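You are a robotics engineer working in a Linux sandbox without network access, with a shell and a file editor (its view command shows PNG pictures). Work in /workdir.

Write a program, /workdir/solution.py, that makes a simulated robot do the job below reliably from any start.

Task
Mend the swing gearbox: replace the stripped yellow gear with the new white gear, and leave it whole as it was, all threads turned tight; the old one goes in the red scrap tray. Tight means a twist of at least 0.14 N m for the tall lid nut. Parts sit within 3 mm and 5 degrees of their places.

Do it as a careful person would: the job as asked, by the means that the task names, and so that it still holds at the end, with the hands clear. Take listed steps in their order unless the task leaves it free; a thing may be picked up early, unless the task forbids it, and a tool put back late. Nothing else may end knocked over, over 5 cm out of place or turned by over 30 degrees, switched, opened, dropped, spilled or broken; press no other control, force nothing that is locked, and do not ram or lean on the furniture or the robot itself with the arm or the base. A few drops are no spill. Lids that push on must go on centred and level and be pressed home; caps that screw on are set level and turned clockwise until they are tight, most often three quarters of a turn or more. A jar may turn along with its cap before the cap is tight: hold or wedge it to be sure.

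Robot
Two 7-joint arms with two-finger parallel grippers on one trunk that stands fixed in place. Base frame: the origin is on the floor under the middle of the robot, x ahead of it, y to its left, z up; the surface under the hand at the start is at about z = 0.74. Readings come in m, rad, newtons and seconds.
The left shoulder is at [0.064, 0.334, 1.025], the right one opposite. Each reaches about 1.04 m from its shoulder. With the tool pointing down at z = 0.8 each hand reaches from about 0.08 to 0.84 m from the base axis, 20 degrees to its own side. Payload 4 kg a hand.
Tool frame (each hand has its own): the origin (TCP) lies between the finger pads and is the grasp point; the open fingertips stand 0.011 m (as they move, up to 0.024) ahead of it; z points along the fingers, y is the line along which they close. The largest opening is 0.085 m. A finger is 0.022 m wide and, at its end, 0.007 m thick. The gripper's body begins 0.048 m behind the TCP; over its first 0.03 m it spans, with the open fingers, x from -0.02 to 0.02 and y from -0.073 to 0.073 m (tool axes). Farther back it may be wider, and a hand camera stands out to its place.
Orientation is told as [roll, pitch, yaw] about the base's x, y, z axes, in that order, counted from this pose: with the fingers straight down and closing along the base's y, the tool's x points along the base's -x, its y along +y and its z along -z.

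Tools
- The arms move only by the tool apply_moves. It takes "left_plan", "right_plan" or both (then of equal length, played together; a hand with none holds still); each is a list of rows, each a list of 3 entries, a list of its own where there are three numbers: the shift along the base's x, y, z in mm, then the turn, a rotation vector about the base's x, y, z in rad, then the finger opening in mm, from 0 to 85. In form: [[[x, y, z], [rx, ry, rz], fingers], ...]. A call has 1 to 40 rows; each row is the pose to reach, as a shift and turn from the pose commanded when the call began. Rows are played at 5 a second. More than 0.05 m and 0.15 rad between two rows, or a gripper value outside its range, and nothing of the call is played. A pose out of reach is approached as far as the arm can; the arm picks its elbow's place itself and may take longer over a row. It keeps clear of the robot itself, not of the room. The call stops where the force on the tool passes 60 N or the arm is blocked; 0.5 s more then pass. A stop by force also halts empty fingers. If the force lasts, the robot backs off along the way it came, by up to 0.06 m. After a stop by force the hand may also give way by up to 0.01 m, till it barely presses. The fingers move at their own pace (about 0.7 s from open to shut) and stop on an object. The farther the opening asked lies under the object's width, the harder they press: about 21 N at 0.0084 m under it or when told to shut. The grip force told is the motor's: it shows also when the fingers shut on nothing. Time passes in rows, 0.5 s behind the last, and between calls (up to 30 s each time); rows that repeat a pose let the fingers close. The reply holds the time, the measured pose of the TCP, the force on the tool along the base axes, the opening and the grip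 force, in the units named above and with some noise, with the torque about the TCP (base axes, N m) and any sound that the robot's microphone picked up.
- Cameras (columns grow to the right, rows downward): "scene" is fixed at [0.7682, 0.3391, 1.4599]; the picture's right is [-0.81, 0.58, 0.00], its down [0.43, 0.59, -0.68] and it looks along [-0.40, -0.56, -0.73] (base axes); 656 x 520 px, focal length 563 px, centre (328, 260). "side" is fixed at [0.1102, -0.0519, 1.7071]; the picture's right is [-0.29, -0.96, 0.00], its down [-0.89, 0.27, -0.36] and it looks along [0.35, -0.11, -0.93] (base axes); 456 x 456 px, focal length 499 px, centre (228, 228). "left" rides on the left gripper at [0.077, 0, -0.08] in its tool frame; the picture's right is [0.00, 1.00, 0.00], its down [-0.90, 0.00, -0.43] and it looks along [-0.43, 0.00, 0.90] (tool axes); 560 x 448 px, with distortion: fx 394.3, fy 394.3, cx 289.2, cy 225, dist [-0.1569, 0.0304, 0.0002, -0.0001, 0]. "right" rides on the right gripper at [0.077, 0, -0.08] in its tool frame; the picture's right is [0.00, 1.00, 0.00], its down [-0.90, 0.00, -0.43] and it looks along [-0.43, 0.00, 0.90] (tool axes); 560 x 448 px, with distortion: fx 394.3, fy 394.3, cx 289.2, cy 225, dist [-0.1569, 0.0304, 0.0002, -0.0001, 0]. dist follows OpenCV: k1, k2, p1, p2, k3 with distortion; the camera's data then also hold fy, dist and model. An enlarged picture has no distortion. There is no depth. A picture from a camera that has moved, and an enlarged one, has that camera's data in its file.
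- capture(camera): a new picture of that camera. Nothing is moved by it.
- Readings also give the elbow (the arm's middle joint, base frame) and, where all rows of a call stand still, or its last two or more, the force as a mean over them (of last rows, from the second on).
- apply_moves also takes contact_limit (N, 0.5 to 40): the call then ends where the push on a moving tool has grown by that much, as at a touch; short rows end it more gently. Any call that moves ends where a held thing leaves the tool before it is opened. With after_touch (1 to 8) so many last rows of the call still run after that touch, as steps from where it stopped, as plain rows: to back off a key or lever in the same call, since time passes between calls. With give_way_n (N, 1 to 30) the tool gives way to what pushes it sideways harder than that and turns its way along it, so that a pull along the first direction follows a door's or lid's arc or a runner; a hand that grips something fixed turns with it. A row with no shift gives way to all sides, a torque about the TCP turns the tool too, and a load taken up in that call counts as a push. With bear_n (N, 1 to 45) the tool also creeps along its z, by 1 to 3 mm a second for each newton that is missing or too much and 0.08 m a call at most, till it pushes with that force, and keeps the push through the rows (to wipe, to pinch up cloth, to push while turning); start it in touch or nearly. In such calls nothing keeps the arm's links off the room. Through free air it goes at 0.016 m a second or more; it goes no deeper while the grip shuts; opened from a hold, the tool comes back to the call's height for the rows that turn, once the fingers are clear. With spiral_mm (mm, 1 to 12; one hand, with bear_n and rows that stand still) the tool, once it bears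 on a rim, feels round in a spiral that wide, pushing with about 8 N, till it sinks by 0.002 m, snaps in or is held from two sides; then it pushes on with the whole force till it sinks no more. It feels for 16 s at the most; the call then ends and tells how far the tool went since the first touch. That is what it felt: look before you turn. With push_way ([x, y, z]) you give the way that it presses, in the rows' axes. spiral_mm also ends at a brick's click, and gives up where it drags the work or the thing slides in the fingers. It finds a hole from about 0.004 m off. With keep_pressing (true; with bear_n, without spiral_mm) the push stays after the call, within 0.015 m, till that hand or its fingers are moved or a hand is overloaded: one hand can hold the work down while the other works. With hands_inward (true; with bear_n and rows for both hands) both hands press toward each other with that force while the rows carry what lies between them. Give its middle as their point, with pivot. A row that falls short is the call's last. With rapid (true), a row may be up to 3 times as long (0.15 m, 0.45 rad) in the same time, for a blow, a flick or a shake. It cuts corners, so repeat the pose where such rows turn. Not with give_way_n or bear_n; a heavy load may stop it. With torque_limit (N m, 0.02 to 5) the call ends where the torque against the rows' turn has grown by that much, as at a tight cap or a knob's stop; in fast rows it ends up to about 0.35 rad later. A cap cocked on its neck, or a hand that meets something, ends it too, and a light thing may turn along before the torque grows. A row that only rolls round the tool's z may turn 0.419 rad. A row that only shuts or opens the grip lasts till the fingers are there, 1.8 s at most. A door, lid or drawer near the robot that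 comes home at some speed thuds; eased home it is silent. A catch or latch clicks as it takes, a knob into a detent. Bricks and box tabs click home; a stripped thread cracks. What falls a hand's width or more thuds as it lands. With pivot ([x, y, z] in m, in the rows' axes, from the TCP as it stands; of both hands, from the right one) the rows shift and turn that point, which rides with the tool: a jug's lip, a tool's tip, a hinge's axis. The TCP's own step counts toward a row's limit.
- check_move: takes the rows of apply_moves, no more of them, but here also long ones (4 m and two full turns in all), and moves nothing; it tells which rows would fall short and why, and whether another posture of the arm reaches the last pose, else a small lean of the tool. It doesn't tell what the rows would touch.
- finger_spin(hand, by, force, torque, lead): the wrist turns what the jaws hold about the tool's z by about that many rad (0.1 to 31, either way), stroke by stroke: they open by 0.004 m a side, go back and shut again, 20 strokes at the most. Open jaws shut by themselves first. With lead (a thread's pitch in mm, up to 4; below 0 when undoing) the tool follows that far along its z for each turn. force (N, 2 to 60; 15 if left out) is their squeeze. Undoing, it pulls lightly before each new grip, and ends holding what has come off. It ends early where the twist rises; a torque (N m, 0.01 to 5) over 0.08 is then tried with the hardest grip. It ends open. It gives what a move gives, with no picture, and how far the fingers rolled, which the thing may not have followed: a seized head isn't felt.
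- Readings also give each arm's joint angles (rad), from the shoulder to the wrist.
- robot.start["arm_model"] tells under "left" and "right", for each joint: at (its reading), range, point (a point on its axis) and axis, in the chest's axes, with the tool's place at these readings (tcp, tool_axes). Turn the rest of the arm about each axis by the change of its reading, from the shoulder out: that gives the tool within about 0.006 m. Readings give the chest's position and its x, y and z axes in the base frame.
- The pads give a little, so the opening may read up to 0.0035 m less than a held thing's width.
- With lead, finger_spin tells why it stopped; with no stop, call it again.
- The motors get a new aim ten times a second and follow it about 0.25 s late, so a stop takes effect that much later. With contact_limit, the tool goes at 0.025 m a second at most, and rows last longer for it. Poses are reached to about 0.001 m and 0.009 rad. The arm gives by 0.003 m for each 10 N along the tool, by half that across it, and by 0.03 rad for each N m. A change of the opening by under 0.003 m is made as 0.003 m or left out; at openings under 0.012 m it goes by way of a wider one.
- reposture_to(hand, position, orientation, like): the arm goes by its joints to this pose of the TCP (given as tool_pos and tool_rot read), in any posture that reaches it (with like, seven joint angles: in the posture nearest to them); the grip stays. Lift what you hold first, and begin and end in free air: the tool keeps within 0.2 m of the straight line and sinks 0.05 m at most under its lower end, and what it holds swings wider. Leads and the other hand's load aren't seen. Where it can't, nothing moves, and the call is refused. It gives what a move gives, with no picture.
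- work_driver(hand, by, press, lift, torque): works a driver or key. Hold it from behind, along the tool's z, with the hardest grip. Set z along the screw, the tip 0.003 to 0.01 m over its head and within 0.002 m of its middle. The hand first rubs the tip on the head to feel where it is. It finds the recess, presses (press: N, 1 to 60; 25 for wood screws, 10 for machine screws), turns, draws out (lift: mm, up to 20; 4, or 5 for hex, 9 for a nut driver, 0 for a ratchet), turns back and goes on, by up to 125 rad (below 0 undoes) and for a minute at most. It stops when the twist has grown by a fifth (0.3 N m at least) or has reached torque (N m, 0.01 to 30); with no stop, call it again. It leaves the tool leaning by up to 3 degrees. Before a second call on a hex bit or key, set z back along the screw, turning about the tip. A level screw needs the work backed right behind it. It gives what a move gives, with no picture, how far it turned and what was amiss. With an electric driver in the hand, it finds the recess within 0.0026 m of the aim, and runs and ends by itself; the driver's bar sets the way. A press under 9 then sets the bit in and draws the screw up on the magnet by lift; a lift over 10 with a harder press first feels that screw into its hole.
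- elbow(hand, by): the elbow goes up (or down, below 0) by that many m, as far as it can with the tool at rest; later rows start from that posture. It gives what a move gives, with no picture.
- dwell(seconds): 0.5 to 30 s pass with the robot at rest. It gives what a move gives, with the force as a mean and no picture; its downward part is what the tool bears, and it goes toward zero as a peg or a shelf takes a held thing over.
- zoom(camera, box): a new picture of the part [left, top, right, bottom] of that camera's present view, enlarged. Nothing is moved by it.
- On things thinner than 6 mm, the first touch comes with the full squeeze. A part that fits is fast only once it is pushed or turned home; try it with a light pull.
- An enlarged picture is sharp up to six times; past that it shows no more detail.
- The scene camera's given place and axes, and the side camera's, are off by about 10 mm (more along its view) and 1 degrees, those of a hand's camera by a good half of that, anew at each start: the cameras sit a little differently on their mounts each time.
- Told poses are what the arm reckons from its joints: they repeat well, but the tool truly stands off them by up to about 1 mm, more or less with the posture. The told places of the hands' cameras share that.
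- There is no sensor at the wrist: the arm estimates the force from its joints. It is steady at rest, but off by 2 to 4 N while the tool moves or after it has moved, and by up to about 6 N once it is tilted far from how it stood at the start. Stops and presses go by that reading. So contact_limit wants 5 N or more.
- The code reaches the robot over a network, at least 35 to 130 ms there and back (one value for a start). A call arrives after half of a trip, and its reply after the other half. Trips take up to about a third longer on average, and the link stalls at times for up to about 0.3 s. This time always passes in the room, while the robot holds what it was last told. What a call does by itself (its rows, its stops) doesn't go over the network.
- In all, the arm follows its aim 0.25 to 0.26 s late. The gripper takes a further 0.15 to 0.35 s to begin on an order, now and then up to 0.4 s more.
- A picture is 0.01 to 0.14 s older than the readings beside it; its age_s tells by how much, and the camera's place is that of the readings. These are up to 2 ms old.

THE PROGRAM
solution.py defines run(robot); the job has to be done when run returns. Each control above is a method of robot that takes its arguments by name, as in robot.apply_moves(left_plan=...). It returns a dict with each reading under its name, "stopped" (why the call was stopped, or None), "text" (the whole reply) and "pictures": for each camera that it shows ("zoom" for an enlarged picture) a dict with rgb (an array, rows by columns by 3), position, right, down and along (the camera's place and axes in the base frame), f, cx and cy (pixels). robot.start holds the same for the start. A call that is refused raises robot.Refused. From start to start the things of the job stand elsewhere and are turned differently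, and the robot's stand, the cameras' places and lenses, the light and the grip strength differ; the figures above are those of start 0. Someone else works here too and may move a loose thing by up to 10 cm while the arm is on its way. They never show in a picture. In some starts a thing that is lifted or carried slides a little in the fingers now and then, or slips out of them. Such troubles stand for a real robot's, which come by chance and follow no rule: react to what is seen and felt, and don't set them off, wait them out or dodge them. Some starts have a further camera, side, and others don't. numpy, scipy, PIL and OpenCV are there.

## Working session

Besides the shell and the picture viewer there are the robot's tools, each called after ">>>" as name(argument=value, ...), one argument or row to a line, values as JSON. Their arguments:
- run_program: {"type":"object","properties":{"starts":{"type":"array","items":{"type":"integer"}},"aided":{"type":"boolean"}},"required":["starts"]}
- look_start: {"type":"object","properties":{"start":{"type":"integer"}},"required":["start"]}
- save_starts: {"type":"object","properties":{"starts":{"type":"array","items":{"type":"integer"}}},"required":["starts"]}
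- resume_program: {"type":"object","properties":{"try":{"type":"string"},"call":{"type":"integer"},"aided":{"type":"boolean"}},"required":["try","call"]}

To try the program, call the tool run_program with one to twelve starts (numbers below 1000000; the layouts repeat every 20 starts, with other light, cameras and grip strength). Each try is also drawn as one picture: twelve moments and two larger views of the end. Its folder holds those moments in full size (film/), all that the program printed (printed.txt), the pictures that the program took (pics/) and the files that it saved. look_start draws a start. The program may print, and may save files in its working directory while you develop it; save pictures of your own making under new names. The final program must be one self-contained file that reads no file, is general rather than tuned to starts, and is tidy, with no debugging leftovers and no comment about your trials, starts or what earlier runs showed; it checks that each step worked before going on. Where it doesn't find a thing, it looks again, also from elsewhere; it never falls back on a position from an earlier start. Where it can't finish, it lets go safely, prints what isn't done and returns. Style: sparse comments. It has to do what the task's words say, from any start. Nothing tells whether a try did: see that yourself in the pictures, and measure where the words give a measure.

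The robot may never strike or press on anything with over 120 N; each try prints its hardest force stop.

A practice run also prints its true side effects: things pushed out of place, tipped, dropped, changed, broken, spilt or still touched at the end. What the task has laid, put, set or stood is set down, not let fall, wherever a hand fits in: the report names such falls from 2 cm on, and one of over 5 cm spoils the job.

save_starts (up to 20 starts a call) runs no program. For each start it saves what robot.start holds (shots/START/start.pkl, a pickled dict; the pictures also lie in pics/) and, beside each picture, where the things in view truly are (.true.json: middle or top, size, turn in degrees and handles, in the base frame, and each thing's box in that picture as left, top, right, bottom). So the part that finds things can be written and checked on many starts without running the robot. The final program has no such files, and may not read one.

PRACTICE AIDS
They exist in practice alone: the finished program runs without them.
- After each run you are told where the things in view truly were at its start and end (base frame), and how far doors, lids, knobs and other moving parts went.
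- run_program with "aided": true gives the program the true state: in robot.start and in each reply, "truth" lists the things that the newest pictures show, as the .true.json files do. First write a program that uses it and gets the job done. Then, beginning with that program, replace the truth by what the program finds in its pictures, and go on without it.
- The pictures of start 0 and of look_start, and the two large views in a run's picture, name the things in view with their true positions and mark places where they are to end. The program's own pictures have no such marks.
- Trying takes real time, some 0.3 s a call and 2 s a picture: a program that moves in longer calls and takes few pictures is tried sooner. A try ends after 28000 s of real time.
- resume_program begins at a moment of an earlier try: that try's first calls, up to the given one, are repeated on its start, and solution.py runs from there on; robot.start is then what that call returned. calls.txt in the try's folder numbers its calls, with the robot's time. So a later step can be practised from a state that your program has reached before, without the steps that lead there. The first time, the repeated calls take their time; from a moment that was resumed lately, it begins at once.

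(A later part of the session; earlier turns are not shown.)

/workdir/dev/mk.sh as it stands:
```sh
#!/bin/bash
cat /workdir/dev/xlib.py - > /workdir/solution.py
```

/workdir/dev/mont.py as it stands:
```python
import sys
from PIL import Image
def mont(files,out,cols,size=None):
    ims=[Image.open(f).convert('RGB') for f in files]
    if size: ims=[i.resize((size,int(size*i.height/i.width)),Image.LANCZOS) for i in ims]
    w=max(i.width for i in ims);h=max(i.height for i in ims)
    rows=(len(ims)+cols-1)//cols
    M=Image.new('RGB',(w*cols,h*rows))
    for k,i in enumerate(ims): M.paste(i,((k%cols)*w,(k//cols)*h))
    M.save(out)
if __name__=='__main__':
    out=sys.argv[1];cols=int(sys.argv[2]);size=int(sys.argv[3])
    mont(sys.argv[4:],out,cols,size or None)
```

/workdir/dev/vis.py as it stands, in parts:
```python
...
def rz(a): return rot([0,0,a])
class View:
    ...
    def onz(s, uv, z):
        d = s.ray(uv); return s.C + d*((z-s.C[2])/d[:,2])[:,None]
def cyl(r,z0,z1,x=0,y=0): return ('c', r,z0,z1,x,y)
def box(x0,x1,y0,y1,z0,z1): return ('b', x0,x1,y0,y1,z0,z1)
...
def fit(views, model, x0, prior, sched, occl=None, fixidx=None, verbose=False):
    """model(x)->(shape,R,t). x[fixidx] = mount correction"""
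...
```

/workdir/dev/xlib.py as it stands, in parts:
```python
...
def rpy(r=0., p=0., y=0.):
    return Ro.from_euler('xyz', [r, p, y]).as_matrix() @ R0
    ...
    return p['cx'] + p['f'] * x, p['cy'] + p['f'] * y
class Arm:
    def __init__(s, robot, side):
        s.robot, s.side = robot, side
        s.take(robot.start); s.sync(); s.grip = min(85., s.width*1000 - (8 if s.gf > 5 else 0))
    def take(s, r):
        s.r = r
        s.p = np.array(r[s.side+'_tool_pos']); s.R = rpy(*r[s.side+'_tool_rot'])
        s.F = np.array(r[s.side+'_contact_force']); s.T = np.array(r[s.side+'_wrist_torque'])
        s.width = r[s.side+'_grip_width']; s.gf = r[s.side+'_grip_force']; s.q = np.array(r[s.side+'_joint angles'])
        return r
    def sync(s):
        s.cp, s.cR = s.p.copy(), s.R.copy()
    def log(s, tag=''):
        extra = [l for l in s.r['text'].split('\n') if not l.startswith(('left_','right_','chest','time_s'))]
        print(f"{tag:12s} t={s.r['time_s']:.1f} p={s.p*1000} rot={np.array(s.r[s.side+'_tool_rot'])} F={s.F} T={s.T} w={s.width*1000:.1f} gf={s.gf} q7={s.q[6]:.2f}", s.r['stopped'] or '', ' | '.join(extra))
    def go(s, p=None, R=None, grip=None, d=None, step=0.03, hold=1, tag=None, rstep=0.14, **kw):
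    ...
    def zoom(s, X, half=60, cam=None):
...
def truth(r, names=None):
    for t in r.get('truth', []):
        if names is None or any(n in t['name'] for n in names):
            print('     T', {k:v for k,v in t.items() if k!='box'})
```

View /tmp/m.png

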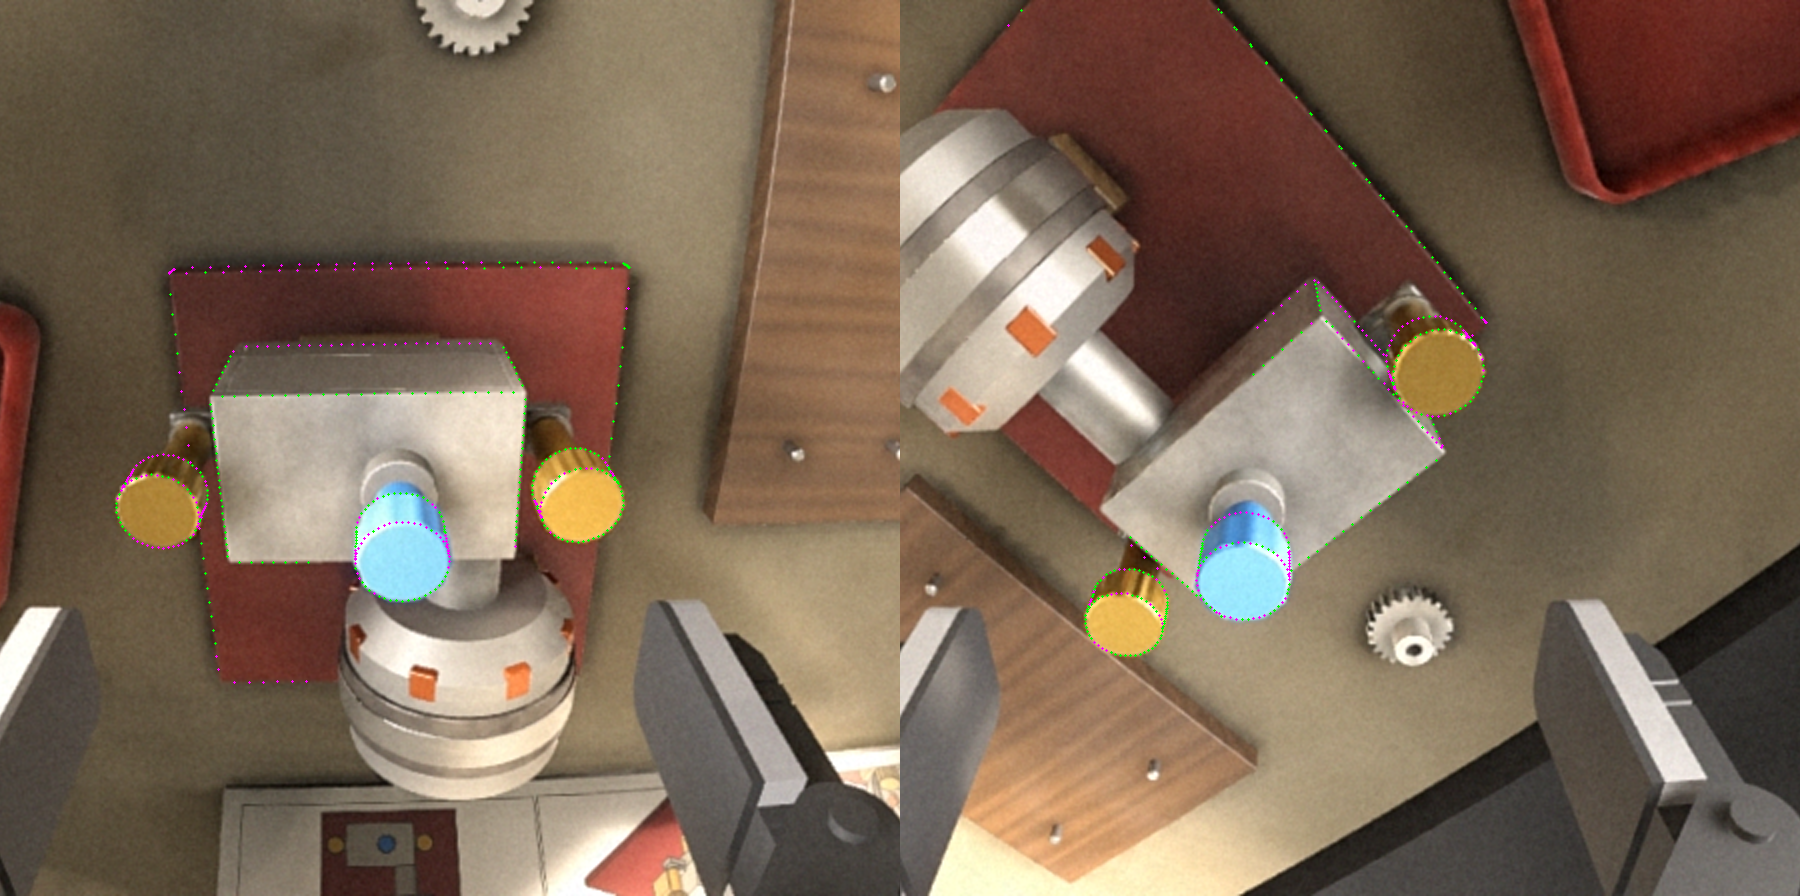

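```bash
cd /workdir; cat > dev/t2.py <<'E'
import pickle,sys; sys.path.insert(0,'/workdir/dev')
from vis import *
from PIL import Image
D=pickle.load(open('/workdir/runs/008_start0/cal.pkl','rb'))
FIX=np.array([1.7268,0.3673,-2.5292,-0.0059,-0.0052,-0.0081])
V=[View(d['pic'],FIX) for d in D]
s=560/480
for uv in [(1144-960,1260-1152),(1202-960,1259-1152),(1260-960,1258-1152),(1165-960,1402-1152),(1243-960,1402-1152)]:
    print(V[14].onz(np.array(uv)*s,761)-[355,35,740])
names='X Y Z yaw hx hy zb zp r1 r2 x1 y1 x2 y2 x3 y3 x4 y4 x5 y5'.split()
x0=[355,35,740,0,95,65,12,21,2.2,2.5,70,42,70,0,70,-42,-70,35,-70,-35]
pr=[2,2,.01,.01,1,1,2,2,.5,.5]+[2]*10
def model(x):
    X,Y,Z,yaw,hx,hy,zb,zp,r1,r2=x[:10]
    return [box(-hx,hx,-hy,hy,0,zb)]+[cyl(r1 if i<3 else r2,zb,zp,*x[10+2*i:12+2*i]) for i in range(5)],rz(yaw),np.array([X,Y,Z])
for i,uv in enumerate([(1144-960,1260-1152),(1202-960,1259-1152),(1260-960,1258-1152),(1165-960,1402-1152),(1243-960,1402-1152)]):
    x0[10+2*i:12+2*i]=(V[14].onz(np.array(uv)*s,761)-[355,35,740])[0,:2]
x,sd=fit(V[13:],model,x0,pr,[4,4,3,3,2,2,2],None,None,True)
for n,a,b in zip(names,x,sd): print(n,round(a,3),round(b,3),end='; ')
names='X Y Z rg zg rh zh rb'.split()
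def model(x):
    X,Y,Z,rg,zg,rh,zh,rb=x
    return [cyl(rg,0,zg),cyl(rh,zg,zh),cyl(rb,zh-.01,zh)],np.eye(3),np.array([X,Y,Z])
x,sd=fit([V[i] for i in (0,1,2,3,4,5,8,9,10,11,12)],model,[273,-125,740,15,8,7,20,3.4],[1,1,.01,1,2,1,1,1],[4,4,3,3,2,2,2],None,None,True)
for n,a,b in zip(names,x,sd): print(n,round(a,3),round(b,3),end='; ')
E
python3 dev/t2.py
```

```text
[[61.7437 42.3205 21.    ]]
[[61.9996  0.7004 21.    ]]
[[ 62.835  -40.8105  21.    ]]
[[-60.0514  33.8083  21.    ]]
[[-60.3865 -33.6661  21.    ]]
[[0.2716 0.2918 0.3117]
 [0.5798 0.53   0.4557]]
X 355.045 0.091; Y 35.422 0.075; Z 740.0 0.01; yaw 0.005 0.001; hx 94.412 0.096; hy 64.518 0.078; zb 12.656 0.134; zp 20.505 0.109; r1 2.079 0.032; r2 2.308 0.044; x1 61.589 0.129; y1 41.899 0.122; x2 61.706 0.122; y2 0.023 0.122; x3 61.674 0.132; y3 -41.589 0.129; x4 -61.832 0.133; y4 33.981 0.13; x5 -61.806 0.134; y5 -33.65 0.134; [[0.2741 0.2502 0.3145 0.312  0.2916 0.2095 0.294  0.2929 0.2522 0.2625 0.2588]
 [0.5551 0.5693 0.4876 0.4619 0.5301 0.6398 0.5176 0.5138 0.5977 0.5489 0.5495]]
X 273.858 0.043; Y -125.22 0.023; Z 740.0 0.01; rg 15.254 0.045; zg 9.622 0.132; rh 7.397 0.031; zh 21.347 0.077; rb 2.903 0.023; 
```

```bash
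cd /workdir; python3 - <<'E'
s=open('dev/xlib.py').read()
s=s.replace("if not l.startswith(('left_','right_','chest','time_s'))]","if not l.startswith(('left_','right_','chest','time_s','right joints'))]")
s=s.replace("class Arm:","LOG=open('log.txt','w')\n_p=print\ndef print(*a): _p(*a,file=LOG,flush=True)\nclass Arm:")
open('dev/xlib.py','w').write(s)
E
dev/mk.sh <<'E'
def run(robot):
    robot.reposture_to(hand='left', position=[0.25, 0.55, 1.1], orientation=[0,0,0])
    a = Arm(robot, 'right')
    a.take(robot.reposture_to(hand='right', position=[0.39,-0.15,0.95], orientation=[0,0,np.pi/2], like=[0.5,0.3,0,1.8,0,1.0,-2.0])); a.sync(); a.log('rep'); print(a.q)
    R=rpy(0,0,np.pi/2)
    for i in range(3):
        a.take(robot.dwell(seconds=0.5)); a.log('dwell')
        p=robot.capture(camera='right')['pictures']['right']; print((p['position']-a.p)@a.R*1000, p['position'], p['along'])
    K = np.array([0.39,-0.15,0.864])
    a.go(K+[0,0,0.04],R, grip=40, tag='above')
    a.go(K+[0,0,0.010], tag='down', step=0.01)
    a.go(grip=10, tag='grip')
    a.go(d=[0,0,0.04], step=0.005, tag='pull')
    a.zoom(K-[0,0,0.01],100)
    P=np.array([0.417,0.035,0.752])
    a.go([P[0],P[1],0.91]); a.go(P+[0,0,0.05],tag='over peg',hold=2)
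    a.zoom(P+[0,0,0.01],100)
    for i in range(8):
        a.go(d=[0,0,-0.002],tag='down',hold=2)
    a.go(grip=40,tag='open')
    a.go(d=[0,0,0.03]); r=a.zoom(P+[0,0,0.01],100); truth(r,['knob'])
    N=np.array([0.39,-0.108,0.842])
    a.go([P[0],P[1],0.91]); a.go(N+[0,0,0.06],grip=32); a.go(N+[0,0,0.014],tag='nut',step=0.01,hold=2)
    a.zoom(N,100)
    for i in range(4):
        a.take(robot.finger_spin(hand='right',by=-6.28,force=30,lead=-1.0)); a.sync(); a.log('spin')
        r=a.zoom(N,100); truth(r,['nut','lid'])
E
```

```text
(no output)
```

>>> run_program(
  starts=[0],
  aided=true,
)

```text
start 0: the program ran to its end; ended at 202 s after 39 calls; force stops 0; side effects: none; picture: runs/009_start0/film.png
truly, at the start (base frame, m): new white gear middle [0.273, -0.125, 0.75], turned -86.0 degrees; gearbox lid middle [0.39, -0.157, 0.816], turned -90.0 degrees; tall lid nut middle [0.39, -0.108, 0.822], turned -90.0 degrees; tall lid nut middle [0.39, -0.206, 0.822], turned -90.0 degrees; blue swing knob middle [0.39, -0.15, 0.851], turned -90.0 degrees; scrap top [0.413, -0.335, 0.744], turned -109.0 degrees; red scrap tray middle [0.413, -0.335, 0.754], turned -109.0 degrees; table fan motor middle [0.439, -0.147, 0.795], turned -90.0 degrees; gearbox parts board middle [0.355, 0.035, 0.75], turned -90.0 degrees; gearbox leaflet middle [0.683, -0.016, 0.873], turned -89.0 degrees
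truly, at the end (base frame, m): new white gear middle [0.273, -0.125, 0.75], turned -86.0 degrees; gearbox lid middle [0.39, -0.157, 0.817], turned -90.0 degrees; tall lid nut middle [0.39, -0.108, 0.825], turned -94.0 degrees; tall lid nut middle [0.39, -0.206, 0.822], turned -90.0 degrees; blue swing knob middle [0.417, 0.035, 0.764], turned -108.0 degrees; scrap top [0.413, -0.335, 0.744], turned -109.0 degrees; table fan motor middle [0.439, -0.147, 0.795], turned -90.0 degrees; gearbox parts board middle [0.355, 0.035, 0.75], turned -90.0 degrees; red scrap tray middle [0.413, -0.335, 0.754], turned -109.0 degrees; gearbox leaflet middle [0.683, -0.016, 0.873], turned -89.0 degrees; red work shorts middle [0.437, 0.395, 0.767], its own corners (two of the hem, then the upper outer ends) [[0.48, 0.357, 0.741], [0.475, 0.484, 0.741], [0.477, 0.425, 0.753], [0.526, 0.395, 0.741]], the middle of its top edge [0.461, 0.536, 0.774], 24% lying open
```

```bash
cd /workdir; R=$(ls -d runs/* | tail -1); cat $R/log.txt; python3 dev/mont.py /tmp/m.png 4 400 $R/pics/*zoom.png
```

```text
rep          t=20.5 p=[ 390.2 -149.3  949.9] rot=[-0.001  0.003  1.573] F=[-0.2 -0.1 -1.3] T=[ 0.08 -0.14  0.05] w=85.1 gf=0.0 q7=-2.07  
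[ 0.513  0.269  0.016  1.876  0.     0.995 -2.066]
dwell        t=21.6 p=[ 390.3 -149.5  950.1] rot=[-0.003  0.002  1.571] F=[-0.2  0.  -1.3] T=[ 0.05 -0.16  0.06] w=85.1 gf=0.1 q7=-2.07  
[ 76.7613   0.3737 -80.6481] [ 0.3897 -0.2261  1.0309] [ 0.0025  0.4286 -0.9035]
dwell        t=22.9 p=[ 390.3 -149.5  950.1] rot=[-0.003  0.002  1.571] F=[-0.3  0.  -1.3] T=[ 0.06 -0.17  0.06] w=85.1 gf=0.1 q7=-2.07  
[ 76.7613   0.3737 -80.6481] [ 0.3897 -0.2261  1.0309] [ 0.0024  0.4285 -0.9036]
dwell        t=24.2 p=[ 390.3 -149.5  950.1] rot=[-0.003  0.002  1.571] F=[-0.3  0.  -1.2] T=[ 0.07 -0.18  0.07] w=85.1 gf=0.1 q7=-2.07  
[ 76.7613   0.3737 -80.6481] [ 0.3897 -0.2261  1.0309] [ 0.0024  0.4285 -0.9036]
above        t=26.1 p=[ 389.7 -150.7  904. ] rot=[ 0.002 -0.008  1.572] F=[ 0.4  1.2 -0.3] T=[-0.11 -0.06 -0.01] w=40.9 gf=0.1 q7=-2.04  
down         t=27.6 p=[ 389.7 -150.9  873.8] rot=[ 0.002 -0.008  1.572] F=[-0.9  1.5  0.7] T=[-0.21 -0.21 -0.01] w=40.9 gf=0.0 q7=-2.04  
grip         t=29.2 p=[ 390.1 -150.9  874.1] rot=[ 0.    -0.008  1.571] F=[1.  1.9 0.8] T=[-0.23 -0.15 -0.03] w=19.9 gf=19.7 q7=-2.04  
pull         t=31.7 p=[ 389.6 -150.4  914. ] rot=[ 0.002 -0.008  1.572] F=[-0.4  1.8 -3. ] T=[-0.19 -0.15 -0.19] w=19.6 gf=19.0 q7=-2.04  heard: pop
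over peg     t=35.9 p=[416.8  34.  801.8] rot=[ 0.003 -0.007  1.569] F=[ 0.8  0.4 -1.1] T=[0.01 0.05 0.03] w=19.6 gf=18.9 q7=-2.35  
down         t=37.3 p=[416.9  34.4 800. ] rot=[ 0.003 -0.007  1.569] F=[ 0.8  0.5 -0.8] T=[0.   0.07 0.03] w=19.6 gf=18.8 q7=-2.35  
down         t=38.6 p=[416.9  34.5 798.1] rot=[ 0.003 -0.007  1.569] F=[ 0.   0.2 -0.7] T=[ 0.01 -0.03  0.06] w=19.6 gf=18.9 q7=-2.35  
down         t=39.8 p=[416.9  34.4 796.1] rot=[ 0.003 -0.007  1.569] F=[-0.1  0.1 -1.1] T=[ 0.07 -0.07  0.1 ] w=19.6 gf=19.2 q7=-2.35  
down         t=41.1 p=[416.9  34.2 794.1] rot=[ 0.003 -0.007  1.569] F=[-0.6  0.4 -1. ] T=[-0.01 -0.11  0.15] w=19.6 gf=18.8 q7=-2.35  
down         t=42.3 p=[416.9  34.4 792.1] rot=[ 0.003 -0.007  1.569] F=[-0.6  1.1 -0.6] T=[-0.12 -0.14  0.11] w=19.6 gf=18.4 q7=-2.35  
down         t=43.5 p=[416.9  34.5 790.3] rot=[ 0.003 -0.007  1.569] F=[-0.9  1.5 -1.2] T=[-0.2  -0.18  0.08] w=19.6 gf=18.4 q7=-2.35  
down         t=44.8 p=[417.   34.3 788.2] rot=[ 0.003 -0.007  1.569] F=[-1.8  1.1 -1. ] T=[-0.12 -0.31  0.09] w=19.6 gf=19.0 q7=-2.35  
down         t=46.0 p=[417.1  34.4 786.6] rot=[ 0.001 -0.007  1.569] F=[-1.7  1.  -0.2] T=[-0.01 -0.34  0.02] w=19.6 gf=18.9 q7=-2.35  
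open         t=47.5 p=[416.8  34.5 785.9] rot=[ 0.001 -0.007  1.569] F=[-1.8  1.1 -1. ] T=[-0.11 -0.33  0.07] w=40.3 gf=0.0 q7=-2.35  
     T {'name': 'blue swing knob', 'centre': [0.417, 0.035, 0.764], 'size': [0.02, 0.02, 0.025], 'yaw': -108.0, 'tilt': 0, 'foot_top_z': [0.752, 0.777]}
nut          t=54.4 p=[ 389.6 -108.8  855.8] rot=[ 0.001 -0.007  1.569] F=[-0.4  1.5 -3.5] T=[-0.07 -0.1  -0.01] w=32.5 gf=0.1 q7=-2.13  
spin         t=82.4 p=[ 390.3 -107.2  856.5] rot=[-0.005  0.005 -1.58 ] F=[-0.5  1.6 -2.4] T=[-0.1  -0.19 -0.08] w=30.0 gf=0.0 q7=0.49  fingers rolled: -6.283 | strokes: 3
     T {'name': 'gearbox lid', 'centre': [0.39, -0.157, 0.817], 'size': [0.112, 0.046, 0.037], 'yaw': -90.0, 'tilt': 0, 'foot_top_z': [0.798, 0.835]}
     T {'name': 'tall lid nut', 'centre': [0.39, -0.108, 0.823], 'size': [0.02, 0.02, 0.04], 'yaw': -91.0, 'tilt': 0, 'foot_top_z': [0.803, 0.843]}
     T {'name': 'tall lid nut', 'centre': [0.39, -0.206, 0.822], 'size': [0.02, 0.02, 0.04], 'yaw': -90.0, 'tilt': 0, 'foot_top_z': [0.802, 0.842]}
spin         t=122.4 p=[ 390.6 -107.4  857.4] rot=[-0.011  0.007 -1.585] F=[-0.7  0.8  0.3] T=[-0.11 -0.25 -0.01] w=30.0 gf=0.0 q7=0.57  fingers rolled: -6.283 | strokes: 4
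     T {'name': 'gearbox lid', 'centre': [0.39, -0.157, 0.817], 'size': [0.112, 0.046, 0.037], 'yaw': -90.0, 'tilt': 0, 'foot_top_z': [0.798, 0.835]}
     T {'name': 'tall lid nut', 'centre': [0.39, -0.108, 0.824], 'size': [0.02, 0.02, 0.04], 'yaw': -92.0, 'tilt': 0, 'foot_top_z': [0.804, 0.844]}
     T {'name': 'tall lid nut', 'centre': [0.39, -0.206, 0.822], 'size': [0.02, 0.02, 0.04], 'yaw': -90.0, 'tilt': 0, 'foot_top_z': [0.802, 0.842]}
spin         t=162.4 p=[ 390.6 -108.3  858.3] rot=[-0.016  0.007 -1.586] F=[-1.   0.6 -0.6] T=[-0.01 -0.13 -0.06] w=30.0 gf=0.0 q7=0.62  fingers rolled: -6.283 | strokes: 4
     T {'name': 'gearbox lid', 'centre': [0.39, -0.157, 0.817], 'size': [0.112, 0.046, 0.037], 'yaw': -90.0, 'tilt': 0, 'foot_top_z': [0.798, 0.835]}
     T {'name': 'tall lid nut', 'centre': [0.39, -0.108, 0.824], 'size': [0.02, 0.02, 0.04], 'yaw': -93.0, 'tilt': 0, 'foot_top_z': [0.804, 0.844]}
     T {'name': 'tall lid nut', 'centre': [0.39, -0.206, 0.822], 'size': [0.02, 0.02, 0.04], 'yaw': -90.0, 'tilt': 0, 'foot_top_z': [0.802, 0.842]}
spin         t=202.1 p=[ 390.6 -108.6  859.4] rot=[-0.021  0.007 -1.585] F=[ 0.6  0.3 -2.1] T=[ 0.02  0.17 -0.01] w=30.8 gf=0.1 q7=0.65  fingers rolled: -6.283 | strokes: 4
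     T {'name': 'gearbox lid', 'centre': [0.39, -0.157, 0.817], 'size': [0.112, 0.046, 0.037], 'yaw': -90.0, 'tilt': 0, 'foot_top_z': [0.798, 0.835]}
     T {'name': 'tall lid nut', 'centre': [0.39, -0.108, 0.825], 'size': [0.02, 0.02, 0.04], 'yaw': -94.0, 'tilt': 0, 'foot_top_z': [0.805, 0.845]}
     T {'name': 'tall lid nut', 'centre': [0.39, -0.206, 0.822], 'size': [0.02, 0.02, 0.04], 'yaw': -90.0, 'tilt': 0, 'foot_top_z': [0.802, 0.842]}
```

View /tmp/m.png

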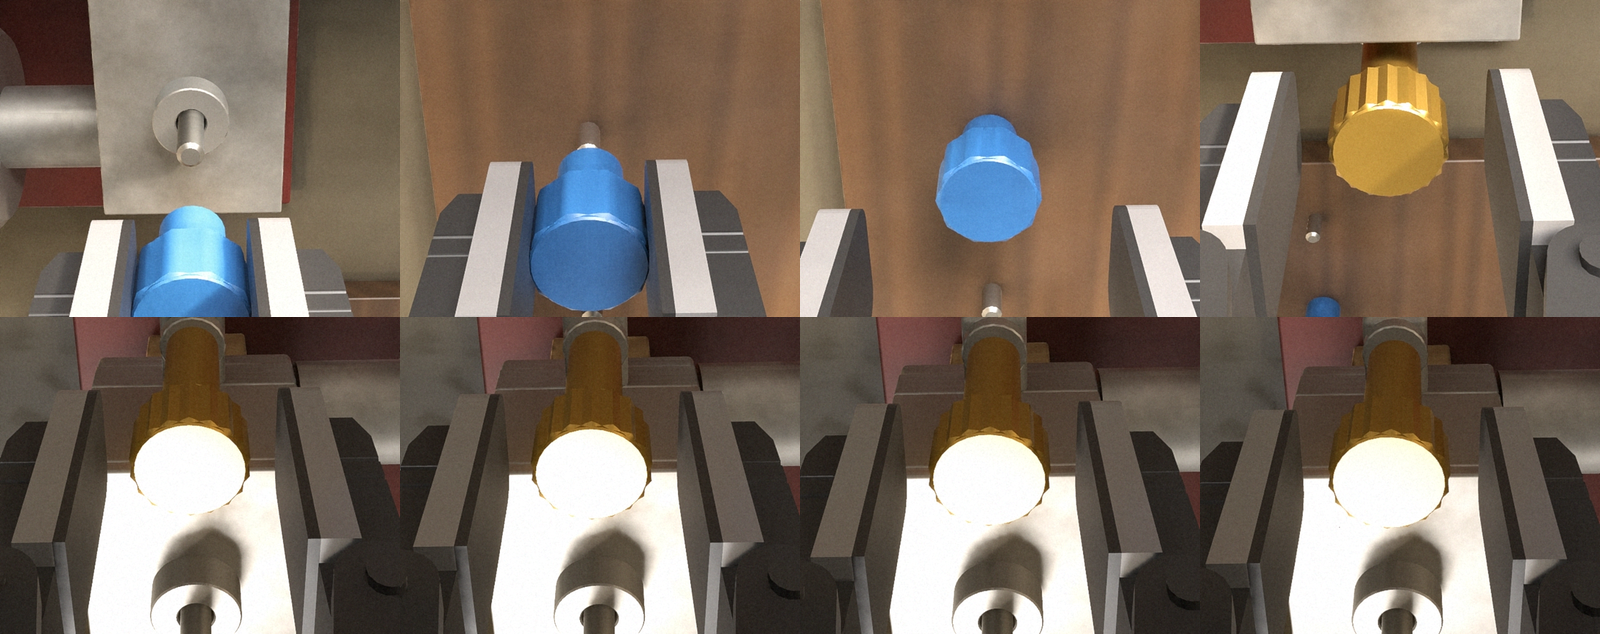

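```bash
cd /workdir; dev/mk.sh <<'E'
def run(robot):
    a = Arm(robot, 'right') if 'right_tool_pos' in robot.start else None
    if a is None:
        robot.start.update(robot.dwell(seconds=0.5)); a=Arm(robot,'right')
    N=np.array([0.39,-0.108,0.845])
    a.go(N+[0,0,0.014],rpy(0,0,-np.pi/2),tag='re')
    for i in range(5):
        a.take(robot.finger_spin(hand='right',by=-12.56,force=30,lead=-0.8)); a.sync(); a.log('spin')
        r=a.zoom(N,100); truth(r,['nut','lid'])
        if a.gf>3: break
E
```

```text
(no output)
```

>>> resume_program(
  try="runs/009_start0",
  call=38,
  aided=true,
)

```text
start 0: the program ran to its end; ended at 213 s after 3 calls; force stops 0; side effects: gb nut is still touched; picture: runs/010_start0/film.png
truly, at the start (base frame, m): new white gear middle [0.273, -0.125, 0.75], turned -86.0 degrees; gearbox lid middle [0.39, -0.157, 0.816], turned -90.0 degrees; tall lid nut middle [0.39, -0.108, 0.822], turned -90.0 degrees; tall lid nut middle [0.39, -0.206, 0.822], turned -90.0 degrees; blue swing knob middle [0.39, -0.15, 0.851], turned -90.0 degrees; scrap top [0.413, -0.335, 0.744], turned -109.0 degrees; red scrap tray middle [0.413, -0.335, 0.754], turned -109.0 degrees; table fan motor middle [0.439, -0.147, 0.795], turned -90.0 degrees; gearbox parts board middle [0.355, 0.035, 0.75], turned -90.0 degrees; gearbox leaflet middle [0.683, -0.016, 0.873], turned -89.0 degrees
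truly, at the end (base frame, m): new white gear middle [0.273, -0.125, 0.75], turned -86.0 degrees; gearbox lid middle [0.39, -0.157, 0.817], turned -90.0 degrees; tall lid nut middle [0.39, -0.109, 0.83], turned 66.0 degrees; tall lid nut middle [0.39, -0.206, 0.822], turned -90.0 degrees; blue swing knob middle [0.417, 0.035, 0.764], turned -108.0 degrees; scrap top [0.413, -0.335, 0.744], turned -109.0 degrees; table fan motor middle [0.439, -0.147, 0.795], turned -90.0 degrees; gearbox parts board middle [0.355, 0.035, 0.75], turned -90.0 degrees; red scrap tray middle [0.413, -0.335, 0.754], turned -109.0 degrees; gearbox leaflet middle [0.683, -0.016, 0.873], turned -89.0 degrees; red work shorts middle [0.437, 0.395, 0.767], its own corners (two of the hem, then the upper outer ends) [[0.48, 0.357, 0.741], [0.475, 0.484, 0.741], [0.477, 0.425, 0.753], [0.526, 0.395, 0.741]], the middle of its top edge [0.461, 0.536, 0.774], 24% lying open
```

```bash
cd /workdir; R=$(ls -d runs/* | tail -1); echo $R; cat $R/log.txt; tail -8 $R/calls.txt
```

```text
runs/010_start0
re           t=203.1 p=[ 390.5 -107.9  858.9] rot=[ 0.002 -0.002 -1.569] F=[ 1.2  1.  -3.7] T=[-0.08  0.17 -0.13] w=30.8 gf=0.0 q7=0.64  
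spin         t=212.5 p=[ 390.2 -108.4  863.5] rot=[0.    0.    1.224] F=[-0.7  0.9 -1.1] T=[-0.08 -0.17 -0.23] w=19.9 gf=21.1 q7=2.91 it has come off its thread and is still held fingers rolled: -2.793 | strokes: 2 | stopped: it has come off its thread and is still held
     T {'name': 'gearbox lid', 'centre': [0.39, -0.157, 0.817], 'size': [0.112, 0.046, 0.037], 'yaw': -90.0, 'tilt': 0, 'foot_top_z': [0.798, 0.835]}
     T {'name': 'tall lid nut', 'centre': [0.39, -0.109, 0.83], 'size': [0.02, 0.02, 0.04], 'yaw': 66.0, 'tilt': 0, 'foot_top_z': [0.81, 0.85]}
     T {'name': 'tall lid nut', 'centre': [0.39, -0.206, 0.822], 'size': [0.02, 0.02, 0.04], 'yaw': -90.0, 'tilt': 0, 'foot_top_z': [0.802, 0.842]}
34 122.4 s finger_spin
35 122.5 s zoom
36 162.4 s finger_spin
37 162.5 s zoom
38 202.1 s finger_spin
39 203.1 s apply_moves
40 212.5 s finger_spin
41 212.7 s zoom
```

```bash
cd /workdir; cat >> dev/xlib.py <<'E'
def begin(robot):
    if 'right_tool_pos' not in robot.start: robot.start.update(robot.dwell(seconds=0.5))
    return Arm(robot,'right')
def spin(a, ang, dz=0., grip=None, tag=None, rstep=0.41, **kw):
    if grip is not None: a.grip=grip
    n=int(np.ceil(abs(ang)/rstep)); ax=-a.cR[:,2]
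    rows=[[[0,0,dz*1000*i/n], list(ax*ang*i/n), float(a.grip)] for i in range(1,n+1)]
    r=a.take(a.robot.apply_moves(right_plan=rows,**kw))
    if r['stopped']: a.sync()
    else: a.cR=Ro.from_rotvec(ax*ang).as_matrix()@a.cR; a.cp=a.cp+[0,0,dz]
    if tag: a.log(tag)
    return r
E
dev/mk.sh <<'E'
def run(robot):
    a=begin(robot)
    N=np.array([0.39,-0.108,0.842])
    a.go(d=[0,0,0.03],step=0.008,tag='lift')
    spin(a,-2.795,tag='turn')
    a.go(R=rpy(0,0,-np.pi/2)); a.zoom(N-[0,0,0.02],100)
    P=np.array([0.417,0.077,0.752])
    a.go([P[0],P[1],0.90]); a.go(P+[0,0,0.068],tag='over peg',hold=2)
    a.go(P+[0,0,0.054],step=0.004,tag='on peg'); a.go(grip=32); a.go([P[0],P[1],0.90])
    N=np.array([0.39,-0.206,0.842])
    a.go(N+[0,0,0.06]); spin(a,-3.3,tag='wind'); a.go(N+[0,0,0.014],tag='nut',step=0.01,hold=2)
    for i in range(7):
        a.go(grip=8,hold=0,tag='grip')
        spin(a,5.0,dz=0.00064,tag='undo')
        a.go(d=[0,0,0.003],tag='pull'); truth(robot.zoom(camera='scene',box=[300,190,400,270]),['nut']) if i>3 else 0
        if 'heard' in a.r['text'] or i>=5: break
        a.go(d=[0,0,-0.003],hold=0); a.go(grip=30,hold=0,tag='open')
        spin(a,-5.0,tag='back')
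    a.go(d=[0,0,0.03],step=0.008,tag='lift')
E
```

```text
(no output)
```

>>> resume_program(
  try="runs/010_start0",
  call=40,
  aided=true,
)

```text
start 0: the program ran to its end; ended at 312 s after 48 calls; force stops 0; side effects: gb nut is still touched; picture: runs/011_start0/film.png
truly, at the start (base frame, m): new white gear middle [0.273, -0.125, 0.75], turned -86.0 degrees; gearbox lid middle [0.39, -0.157, 0.816], turned -90.0 degrees; tall lid nut middle [0.39, -0.108, 0.822], turned -90.0 degrees; tall lid nut middle [0.39, -0.206, 0.822], turned -90.0 degrees; blue swing knob middle [0.39, -0.15, 0.851], turned -90.0 degrees; scrap top [0.413, -0.335, 0.744], turned -109.0 degrees; red scrap tray middle [0.413, -0.335, 0.754], turned -109.0 degrees; table fan motor middle [0.439, -0.147, 0.795], turned -90.0 degrees; gearbox parts board middle [0.355, 0.035, 0.75], turned -90.0 degrees; gearbox leaflet middle [0.683, -0.016, 0.873], turned -89.0 degrees
truly, at the end (base frame, m): new white gear middle [0.273, -0.125, 0.75], turned -86.0 degrees; gearbox lid middle [0.39, -0.157, 0.816], turned -90.0 degrees; tall lid nut middle [0.417, 0.077, 0.772], turned -94.0 degrees; tall lid nut middle [0.39, -0.206, 0.859], turned -172.0 degrees; blue swing knob middle [0.417, 0.035, 0.764], turned -108.0 degrees; scrap top [0.413, -0.335, 0.744], turned -109.0 degrees; table fan motor middle [0.439, -0.147, 0.795], turned -90.0 degrees; red scrap tray middle [0.413, -0.335, 0.754], turned -109.0 degrees; gearbox parts board middle [0.355, 0.035, 0.75], turned -90.0 degrees; gearbox leaflet middle [0.683, -0.016, 0.873], turned -89.0 degrees; red work shorts middle [0.437, 0.395, 0.767], its own corners (two of the hem, then the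 upper outer ends) [[0.48, 0.357, 0.741], [0.475, 0.484, 0.741], [0.477, 0.425, 0.753], [0.526, 0.395, 0.741]], the middle of its top edge [0.461, 0.536, 0.774], 24% lying open
```

```bash
cd /workdir; R=$(ls -d runs/* | tail -1); echo $R; cat $R/log.txt; tail -2 $R/calls.txt
```

```text
runs/011_start0
lift         t=214.2 p=[ 389.7 -107.9  894.1] rot=[0.    0.    1.224] F=[-1.7 -0.3 -1.1] T=[ 0.13 -0.29 -0.23] w=19.9 gf=21.0 q7=2.92  
turn         t=216.9 p=[ 390.1 -107.5  893.9] rot=[ 0.003  0.    -1.567] F=[ 0.2  1.1 -1.6] T=[-0.17 -0.06  0.03] w=19.9 gf=20.9 q7=1.39  
over peg     t=222.0 p=[417.3  77.3 820.8] rot=[ 0.    -0.002 -1.571] F=[ 0.1  2.  -1.8] T=[-0.22 -0.05 -0.05] w=19.9 gf=20.5 q7=1.14  
on peg       t=223.6 p=[417.1  77.2 806.3] rot=[ 0.    -0.004 -1.571] F=[-0.7  1.4  0.4] T=[-0.16 -0.05  0.21] w=19.9 gf=20.6 q7=1.15  
wind         t=233.4 p=[ 390.3 -206.4  902.9] rot=[0.    0.001 1.41 ] F=[-1.2  1.3 -0.3] T=[-0.19 -0.16 -0.03] w=31.6 gf=0.0 q7=-1.05  
nut          t=235.5 p=[ 390.5 -205.9  856.6] rot=[0.    0.002 1.412] F=[ 0.4  0.8 -1.9] T=[-0.06 -0.02  0.12] w=31.6 gf=0.0 q7=-0.98  
grip         t=236.7 p=[ 390.4 -205.9  856.8] rot=[-0.002  0.     1.412] F=[-0.2  0.9 -1.6] T=[-0.06 -0.04  0.13] w=19.6 gf=20.7 q7=-0.98  
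undo         t=240.9 p=[ 390.6 -206.6  856.7] rot=[-0.002 -0.002  0.129] F=[-2.5 -0.4 -0.9] T=[ 0.13 -0.22 -0.07] w=19.6 gf=20.8 q7=1.82  
pull         t=241.9 p=[ 390.5 -206.5  856.7] rot=[-0.002 -0.002  0.127] F=[ 1.7 -1.  -9.4] T=[ 0.21 -0.2  -0.09] w=19.6 gf=20.1 q7=1.82  
open         t=244.0 p=[ 390.5 -206.1  857. ] rot=[-0.002 -0.002  0.127] F=[-0.8 -0.5 -0.9] T=[ 0.18 -0.18 -0.08] w=30.5 gf=0.0 q7=1.82  
back         t=248.3 p=[ 390.8 -205.6  857.6] rot=[-0.005  0.005  1.407] F=[-0.8  0.3 -0.3] T=[ 0.09 -0.16 -0.04] w=30.5 gf=0.1 q7=-1.07  
grip         t=249.5 p=[ 390.7 -205.8  857.5] rot=[-0.007 -0.001  1.41 ] F=[-0.1  0.  -0.5] T=[ 0.03 -0.14 -0.01] w=19.9 gf=20.6 q7=-1.06  
undo         t=253.9 p=[ 390.5 -205.9  857.6] rot=[0.    0.    0.129] F=[ 0.4 -0.1 -1.2] T=[ 0.11  0.17 -0.04] w=19.9 gf=21.1 q7=1.87  
pull         t=254.9 p=[ 390.5 -205.9  857.6] rot=[0.    0.    0.131] F=[  2.    0.8 -10.2] T=[0.14 0.13 0.  ] w=19.9 gf=21.1 q7=1.87  
open         t=257.0 p=[ 390.5 -205.9  857.7] rot=[0.    0.    0.129] F=[ 1.5 -0.2 -1.2] T=[ 0.1   0.13 -0.01] w=29.7 gf=0.0 q7=1.87  
back         t=261.3 p=[ 390.3 -205.5  858. ] rot=[-0.007 -0.002  1.412] F=[-0.1  1.  -1.3] T=[-0.02 -0.2  -0.17] w=29.7 gf=0.1 q7=-1.03  
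grip         t=262.5 p=[ 390.  -205.8  857.9] rot=[-0.003 -0.002  1.416] F=[-0.4  1.5 -0.7] T=[-0.06 -0.17 -0.1 ] w=19.6 gf=21.0 q7=-1.03  
undo         t=266.8 p=[ 390.3 -206.3  858.2] rot=[-0.002 -0.001  0.126] F=[-2.2  0.5 -1.8] T=[-0.04 -0.15 -0.07] w=19.6 gf=20.7 q7=1.86  
pull         t=267.8 p=[ 390.3 -206.3  858.2] rot=[-0.002 -0.001  0.127] F=[ -0.2   1.4 -10.8] T=[ 0.03 -0.07 -0.08] w=19.6 gf=20.9 q7=1.87  
open         t=271.4 p=[ 390.4 -206.   858.4] rot=[-0.002 -0.003  0.127] F=[-0.4 -0.2 -0.7] T=[ 0.13 -0.12 -0.1 ] w=30.5 gf=0.1 q7=1.87  
back         t=275.7 p=[ 390.1 -204.6  858.4] rot=[ 0.    -0.002  1.407] F=[-0.5  2.  -0.4] T=[-0.25 -0.22 -0.04] w=30.5 gf=0.1 q7=-1.06  
grip         t=277.1 p=[ 390.6 -205.8  858.4] rot=[0.   0.   1.41] F=[ 0.1  2.3 -0.2] T=[-0.26 -0.16 -0.02] w=19.9 gf=20.7 q7=-1.06  
undo         t=281.3 p=[ 390.5 -206.1  858.6] rot=[-0.002 -0.003  0.128] F=[ 0.5  2.  -1.8] T=[-0.31 -0.06 -0.09] w=19.9 gf=20.1 q7=1.81  
pull         t=282.4 p=[ 390.5 -206.1  858.6] rot=[-0.002 -0.004  0.133] F=[  1.4   2.5 -10.5] T=[-0.15 -0.07 -0.08] w=19.9 gf=20.2 q7=1.82  
open         t=284.5 p=[ 390.5 -206.1  858.7] rot=[-0.002 -0.004  0.133] F=[ 0.8  1.6 -1.6] T=[-0.13 -0.02 -0.06] w=30.0 gf=0.1 q7=1.82  
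back         t=288.9 p=[ 390.3 -205.7  858.6] rot=[0.   0.   1.41] F=[-0.7 -0.4 -1.3] T=[ 0.14 -0.23 -0.05] w=29.7 gf=0.0 q7=-1.01  
grip         t=290.3 p=[ 390.4 -205.8  858.6] rot=[0.    0.    1.412] F=[-0.4 -0.3 -1.1] T=[ 0.14 -0.21 -0.07] w=19.3 gf=20.8 q7=-1.01  
undo         t=295.3 p=[ 390.4 -206.2  859.1] rot=[-0.001 -0.002  0.126] F=[ 0.7 -0.5 -1.5] T=[-0.06 -0.21 -0.04] w=19.3 gf=20.8 q7=1.84  
pull         t=296.4 p=[ 390.3 -206.1  859.1] rot=[0.    0.    0.127] F=[ 2.1  0.5 -9.1] T=[-0.04 -0.24  0.  ] w=19.3 gf=21.0 q7=1.84  
     T {'name': 'tall lid nut', 'centre': [0.417, 0.077, 0.772], 'size': [0.02, 0.02, 0.04], 'yaw': -94.0, 'tilt': 0, 'foot_top_z': [0.752, 0.792]}
     T {'name': 'tall lid nut', 'centre': [0.39, -0.206, 0.825], 'size': [0.02, 0.02, 0.04], 'yaw': -98.0, 'tilt': 0, 'foot_top_z': [0.805, 0.845]}
open         t=299.6 p=[ 390.2 -205.4  859.7] rot=[0.002 0.    0.127] F=[-0.7  0.1 -0.8] T=[ 0.11 -0.09  0.07] w=30.5 gf=0.1 q7=1.85  
back         t=304.1 p=[ 390.6 -205.4  859.9] rot=[0.    0.002 1.409] F=[-1.3 -0.6 -0.9] T=[ 0.02 -0.31 -0.05] w=30.5 gf=0.0 q7=-1.04  
grip         t=305.3 p=[ 390.3 -205.3  860.1] rot=[0.002 0.    1.41 ] F=[-1.7 -0.5 -0.3] T=[ 0.08 -0.24 -0.07] w=19.9 gf=20.8 q7=-1.04  
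undo         t=309.5 p=[ 390.2 -205.5  860.6] rot=[-0.002 -0.003  0.131] F=[-0.6  2.1 -2.2] T=[-0.21 -0.19 -0.07] w=19.9 gf=20.1 q7=1.79  
pull         t=310.6 p=[ 390.1 -206.   863.4] rot=[-0.003 -0.004  0.126] F=[-0.6  1.9 -2.8] T=[-0.16 -0.13 -0.12] w=19.9 gf=20.9 q7=1.79  
     T {'name': 'tall lid nut', 'centre': [0.417, 0.077, 0.772], 'size': [0.02, 0.02, 0.04], 'yaw': -94.0, 'tilt': 0, 'foot_top_z': [0.752, 0.792]}
     T {'name': 'tall lid nut', 'centre': [0.39, -0.206, 0.829], 'size': [0.02, 0.02, 0.04], 'yaw': -172.0, 'tilt': 1, 'foot_top_z': [0.808, 0.849]}
lift         t=312.4 p=[ 390.1 -205.9  893.8] rot=[-0.003 -0.004  0.126] F=[-0.4  0.9 -1.1] T=[-0.21 -0.13 -0.19] w=19.9 gf=20.2 q7=1.84  
87 310.8 s zoom
88 312.4 s apply_moves
```

```bash
cd /workdir; dev/mk.sh <<'E'
def run(robot):
    a=begin(robot)
    data=[]
    def shot(X=None,half=100):
        r=robot.capture(camera='right') if X is None else a.zoom(X,half)
        data.append(dict(p=a.p,R=a.R,q=a.q,pic=list(r['pictures'].values())[0],w=a.width)); return r
    spin(a,-1.7); a.go(R=rpy(0,0,-np.pi/2))
    P=np.array([0.417,-0.007,0.752])
    a.go([P[0],P[1],0.90]); a.go(P+[0,0,0.068],tag='over peg',hold=2); shot(P+[0,0,0.025])
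    a.go(P+[0,0,0.055],step=0.004,tag='on peg'); a.go(grip=32); a.go([P[0],P[1],0.90])
    L=np.array([0.39,-0.157,0.828])
    a.go(L+[0,0,0.06],grip=62,hold=2); truth(shot(L,150),['lid'])
    a.go(L+[0,0,0.004],tag='at lid',step=0.01); a.go(grip=36,tag='grip')
    for i in range(3): a.go(d=[0,0,0.005],tag='lift')
    a.go(d=[0,0,0.045],step=0.01,tag='lift'); truth(shot(),['lid','gear','spring'])
    B=np.array([0.345,0.035,0.752])
    a.go([B[0],B[1],0.89]); a.go(B+[0,0,0.042]); a.go(B+[0,0,0.030],step=0.003,contact_limit=6,tag='set'); a.go(grip=62); a.go([B[0],B[1],0.89]); truth(shot(),['lid'])
    C=np.array([0.39,-0.157,0.81])
    h=-np.pi/2
    for yaw,tilt in [(h,0),(h-1.57,0),(h-1.57,-0.3),(h-3.14,0)]:
        R=Ro.from_euler('z',yaw).as_matrix()@rpy(0,tilt,0)
        a.go(C-R[:,2]*0.08+R[:,0]*0.01,R,grip=85,hold=2); r=shot(C,130)
    truth(r)
    pickle.dump(data,open('cal.pkl','wb'))
E
```

```text
(no output)
```

>>> resume_program(
  try="runs/011_start0",
  call=88,
  aided=true,
)

```text
start 0: the program ran to its end; ended at 356 s after 31 calls; force stops 0; side effects: none; picture: runs/012_start0/film.png
truly, at the start (base frame, m): new white gear middle [0.273, -0.125, 0.75], turned -86.0 degrees; gearbox lid middle [0.39, -0.157, 0.816], turned -90.0 degrees; tall lid nut middle [0.39, -0.108, 0.822], turned -90.0 degrees; tall lid nut middle [0.39, -0.206, 0.822], turned -90.0 degrees; blue swing knob middle [0.39, -0.15, 0.851], turned -90.0 degrees; scrap top [0.413, -0.335, 0.744], turned -109.0 degrees; red scrap tray middle [0.413, -0.335, 0.754], turned -109.0 degrees; table fan motor middle [0.439, -0.147, 0.795], turned -90.0 degrees; gearbox parts board middle [0.355, 0.035, 0.75], turned -90.0 degrees; gearbox leaflet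 middle [0.683, -0.016, 0.873], turned -89.0 degrees
truly, at the end (base frame, m): black crank gear middle [0.39, -0.177, 0.8], turned -90.0 degrees; new white gear middle [0.273, -0.125, 0.75], turned -86.0 degrees; clutch spring middle [0.39, -0.15, 0.818], turned -90.0 degrees; gearbox lid middle [0.345, 0.034, 0.77], turned -90.0 degrees; tall lid nut middle [0.417, 0.077, 0.772], turned -100.0 degrees; tall lid nut middle [0.417, -0.008, 0.772], turned 91.0 degrees; blue swing knob middle [0.417, 0.035, 0.764], turned -108.0 degrees; stripped yellow gear middle [0.39, -0.15, 0.802], turned -90.0 degrees; scrap top [0.413, -0.335, 0.744], turned -109.0 degrees; table fan motor middle [0.439, -0.147, 0.795], turned -90.0 degrees; red scrap tray middle [0.413, -0.335, 0.754], turned -109.0 degrees; gearbox parts board middle [0.355, 0.035, 0.75], turned -90.0 degrees; gearbox leaflet middle [0.683, -0.016, 0.873], turned -89.0 degrees; red work shorts middle [0.437, 0.395, 0.767], its own corners (two of the hem, then the upper outer ends) [[0.48, 0.357, 0.741], [0.475, 0.484, 0.741], [0.477, 0.425, 0.753], [0.526, 0.395, 0.741]], the middle of its top edge [0.461, 0.536, 0.774], 24% lying open
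```

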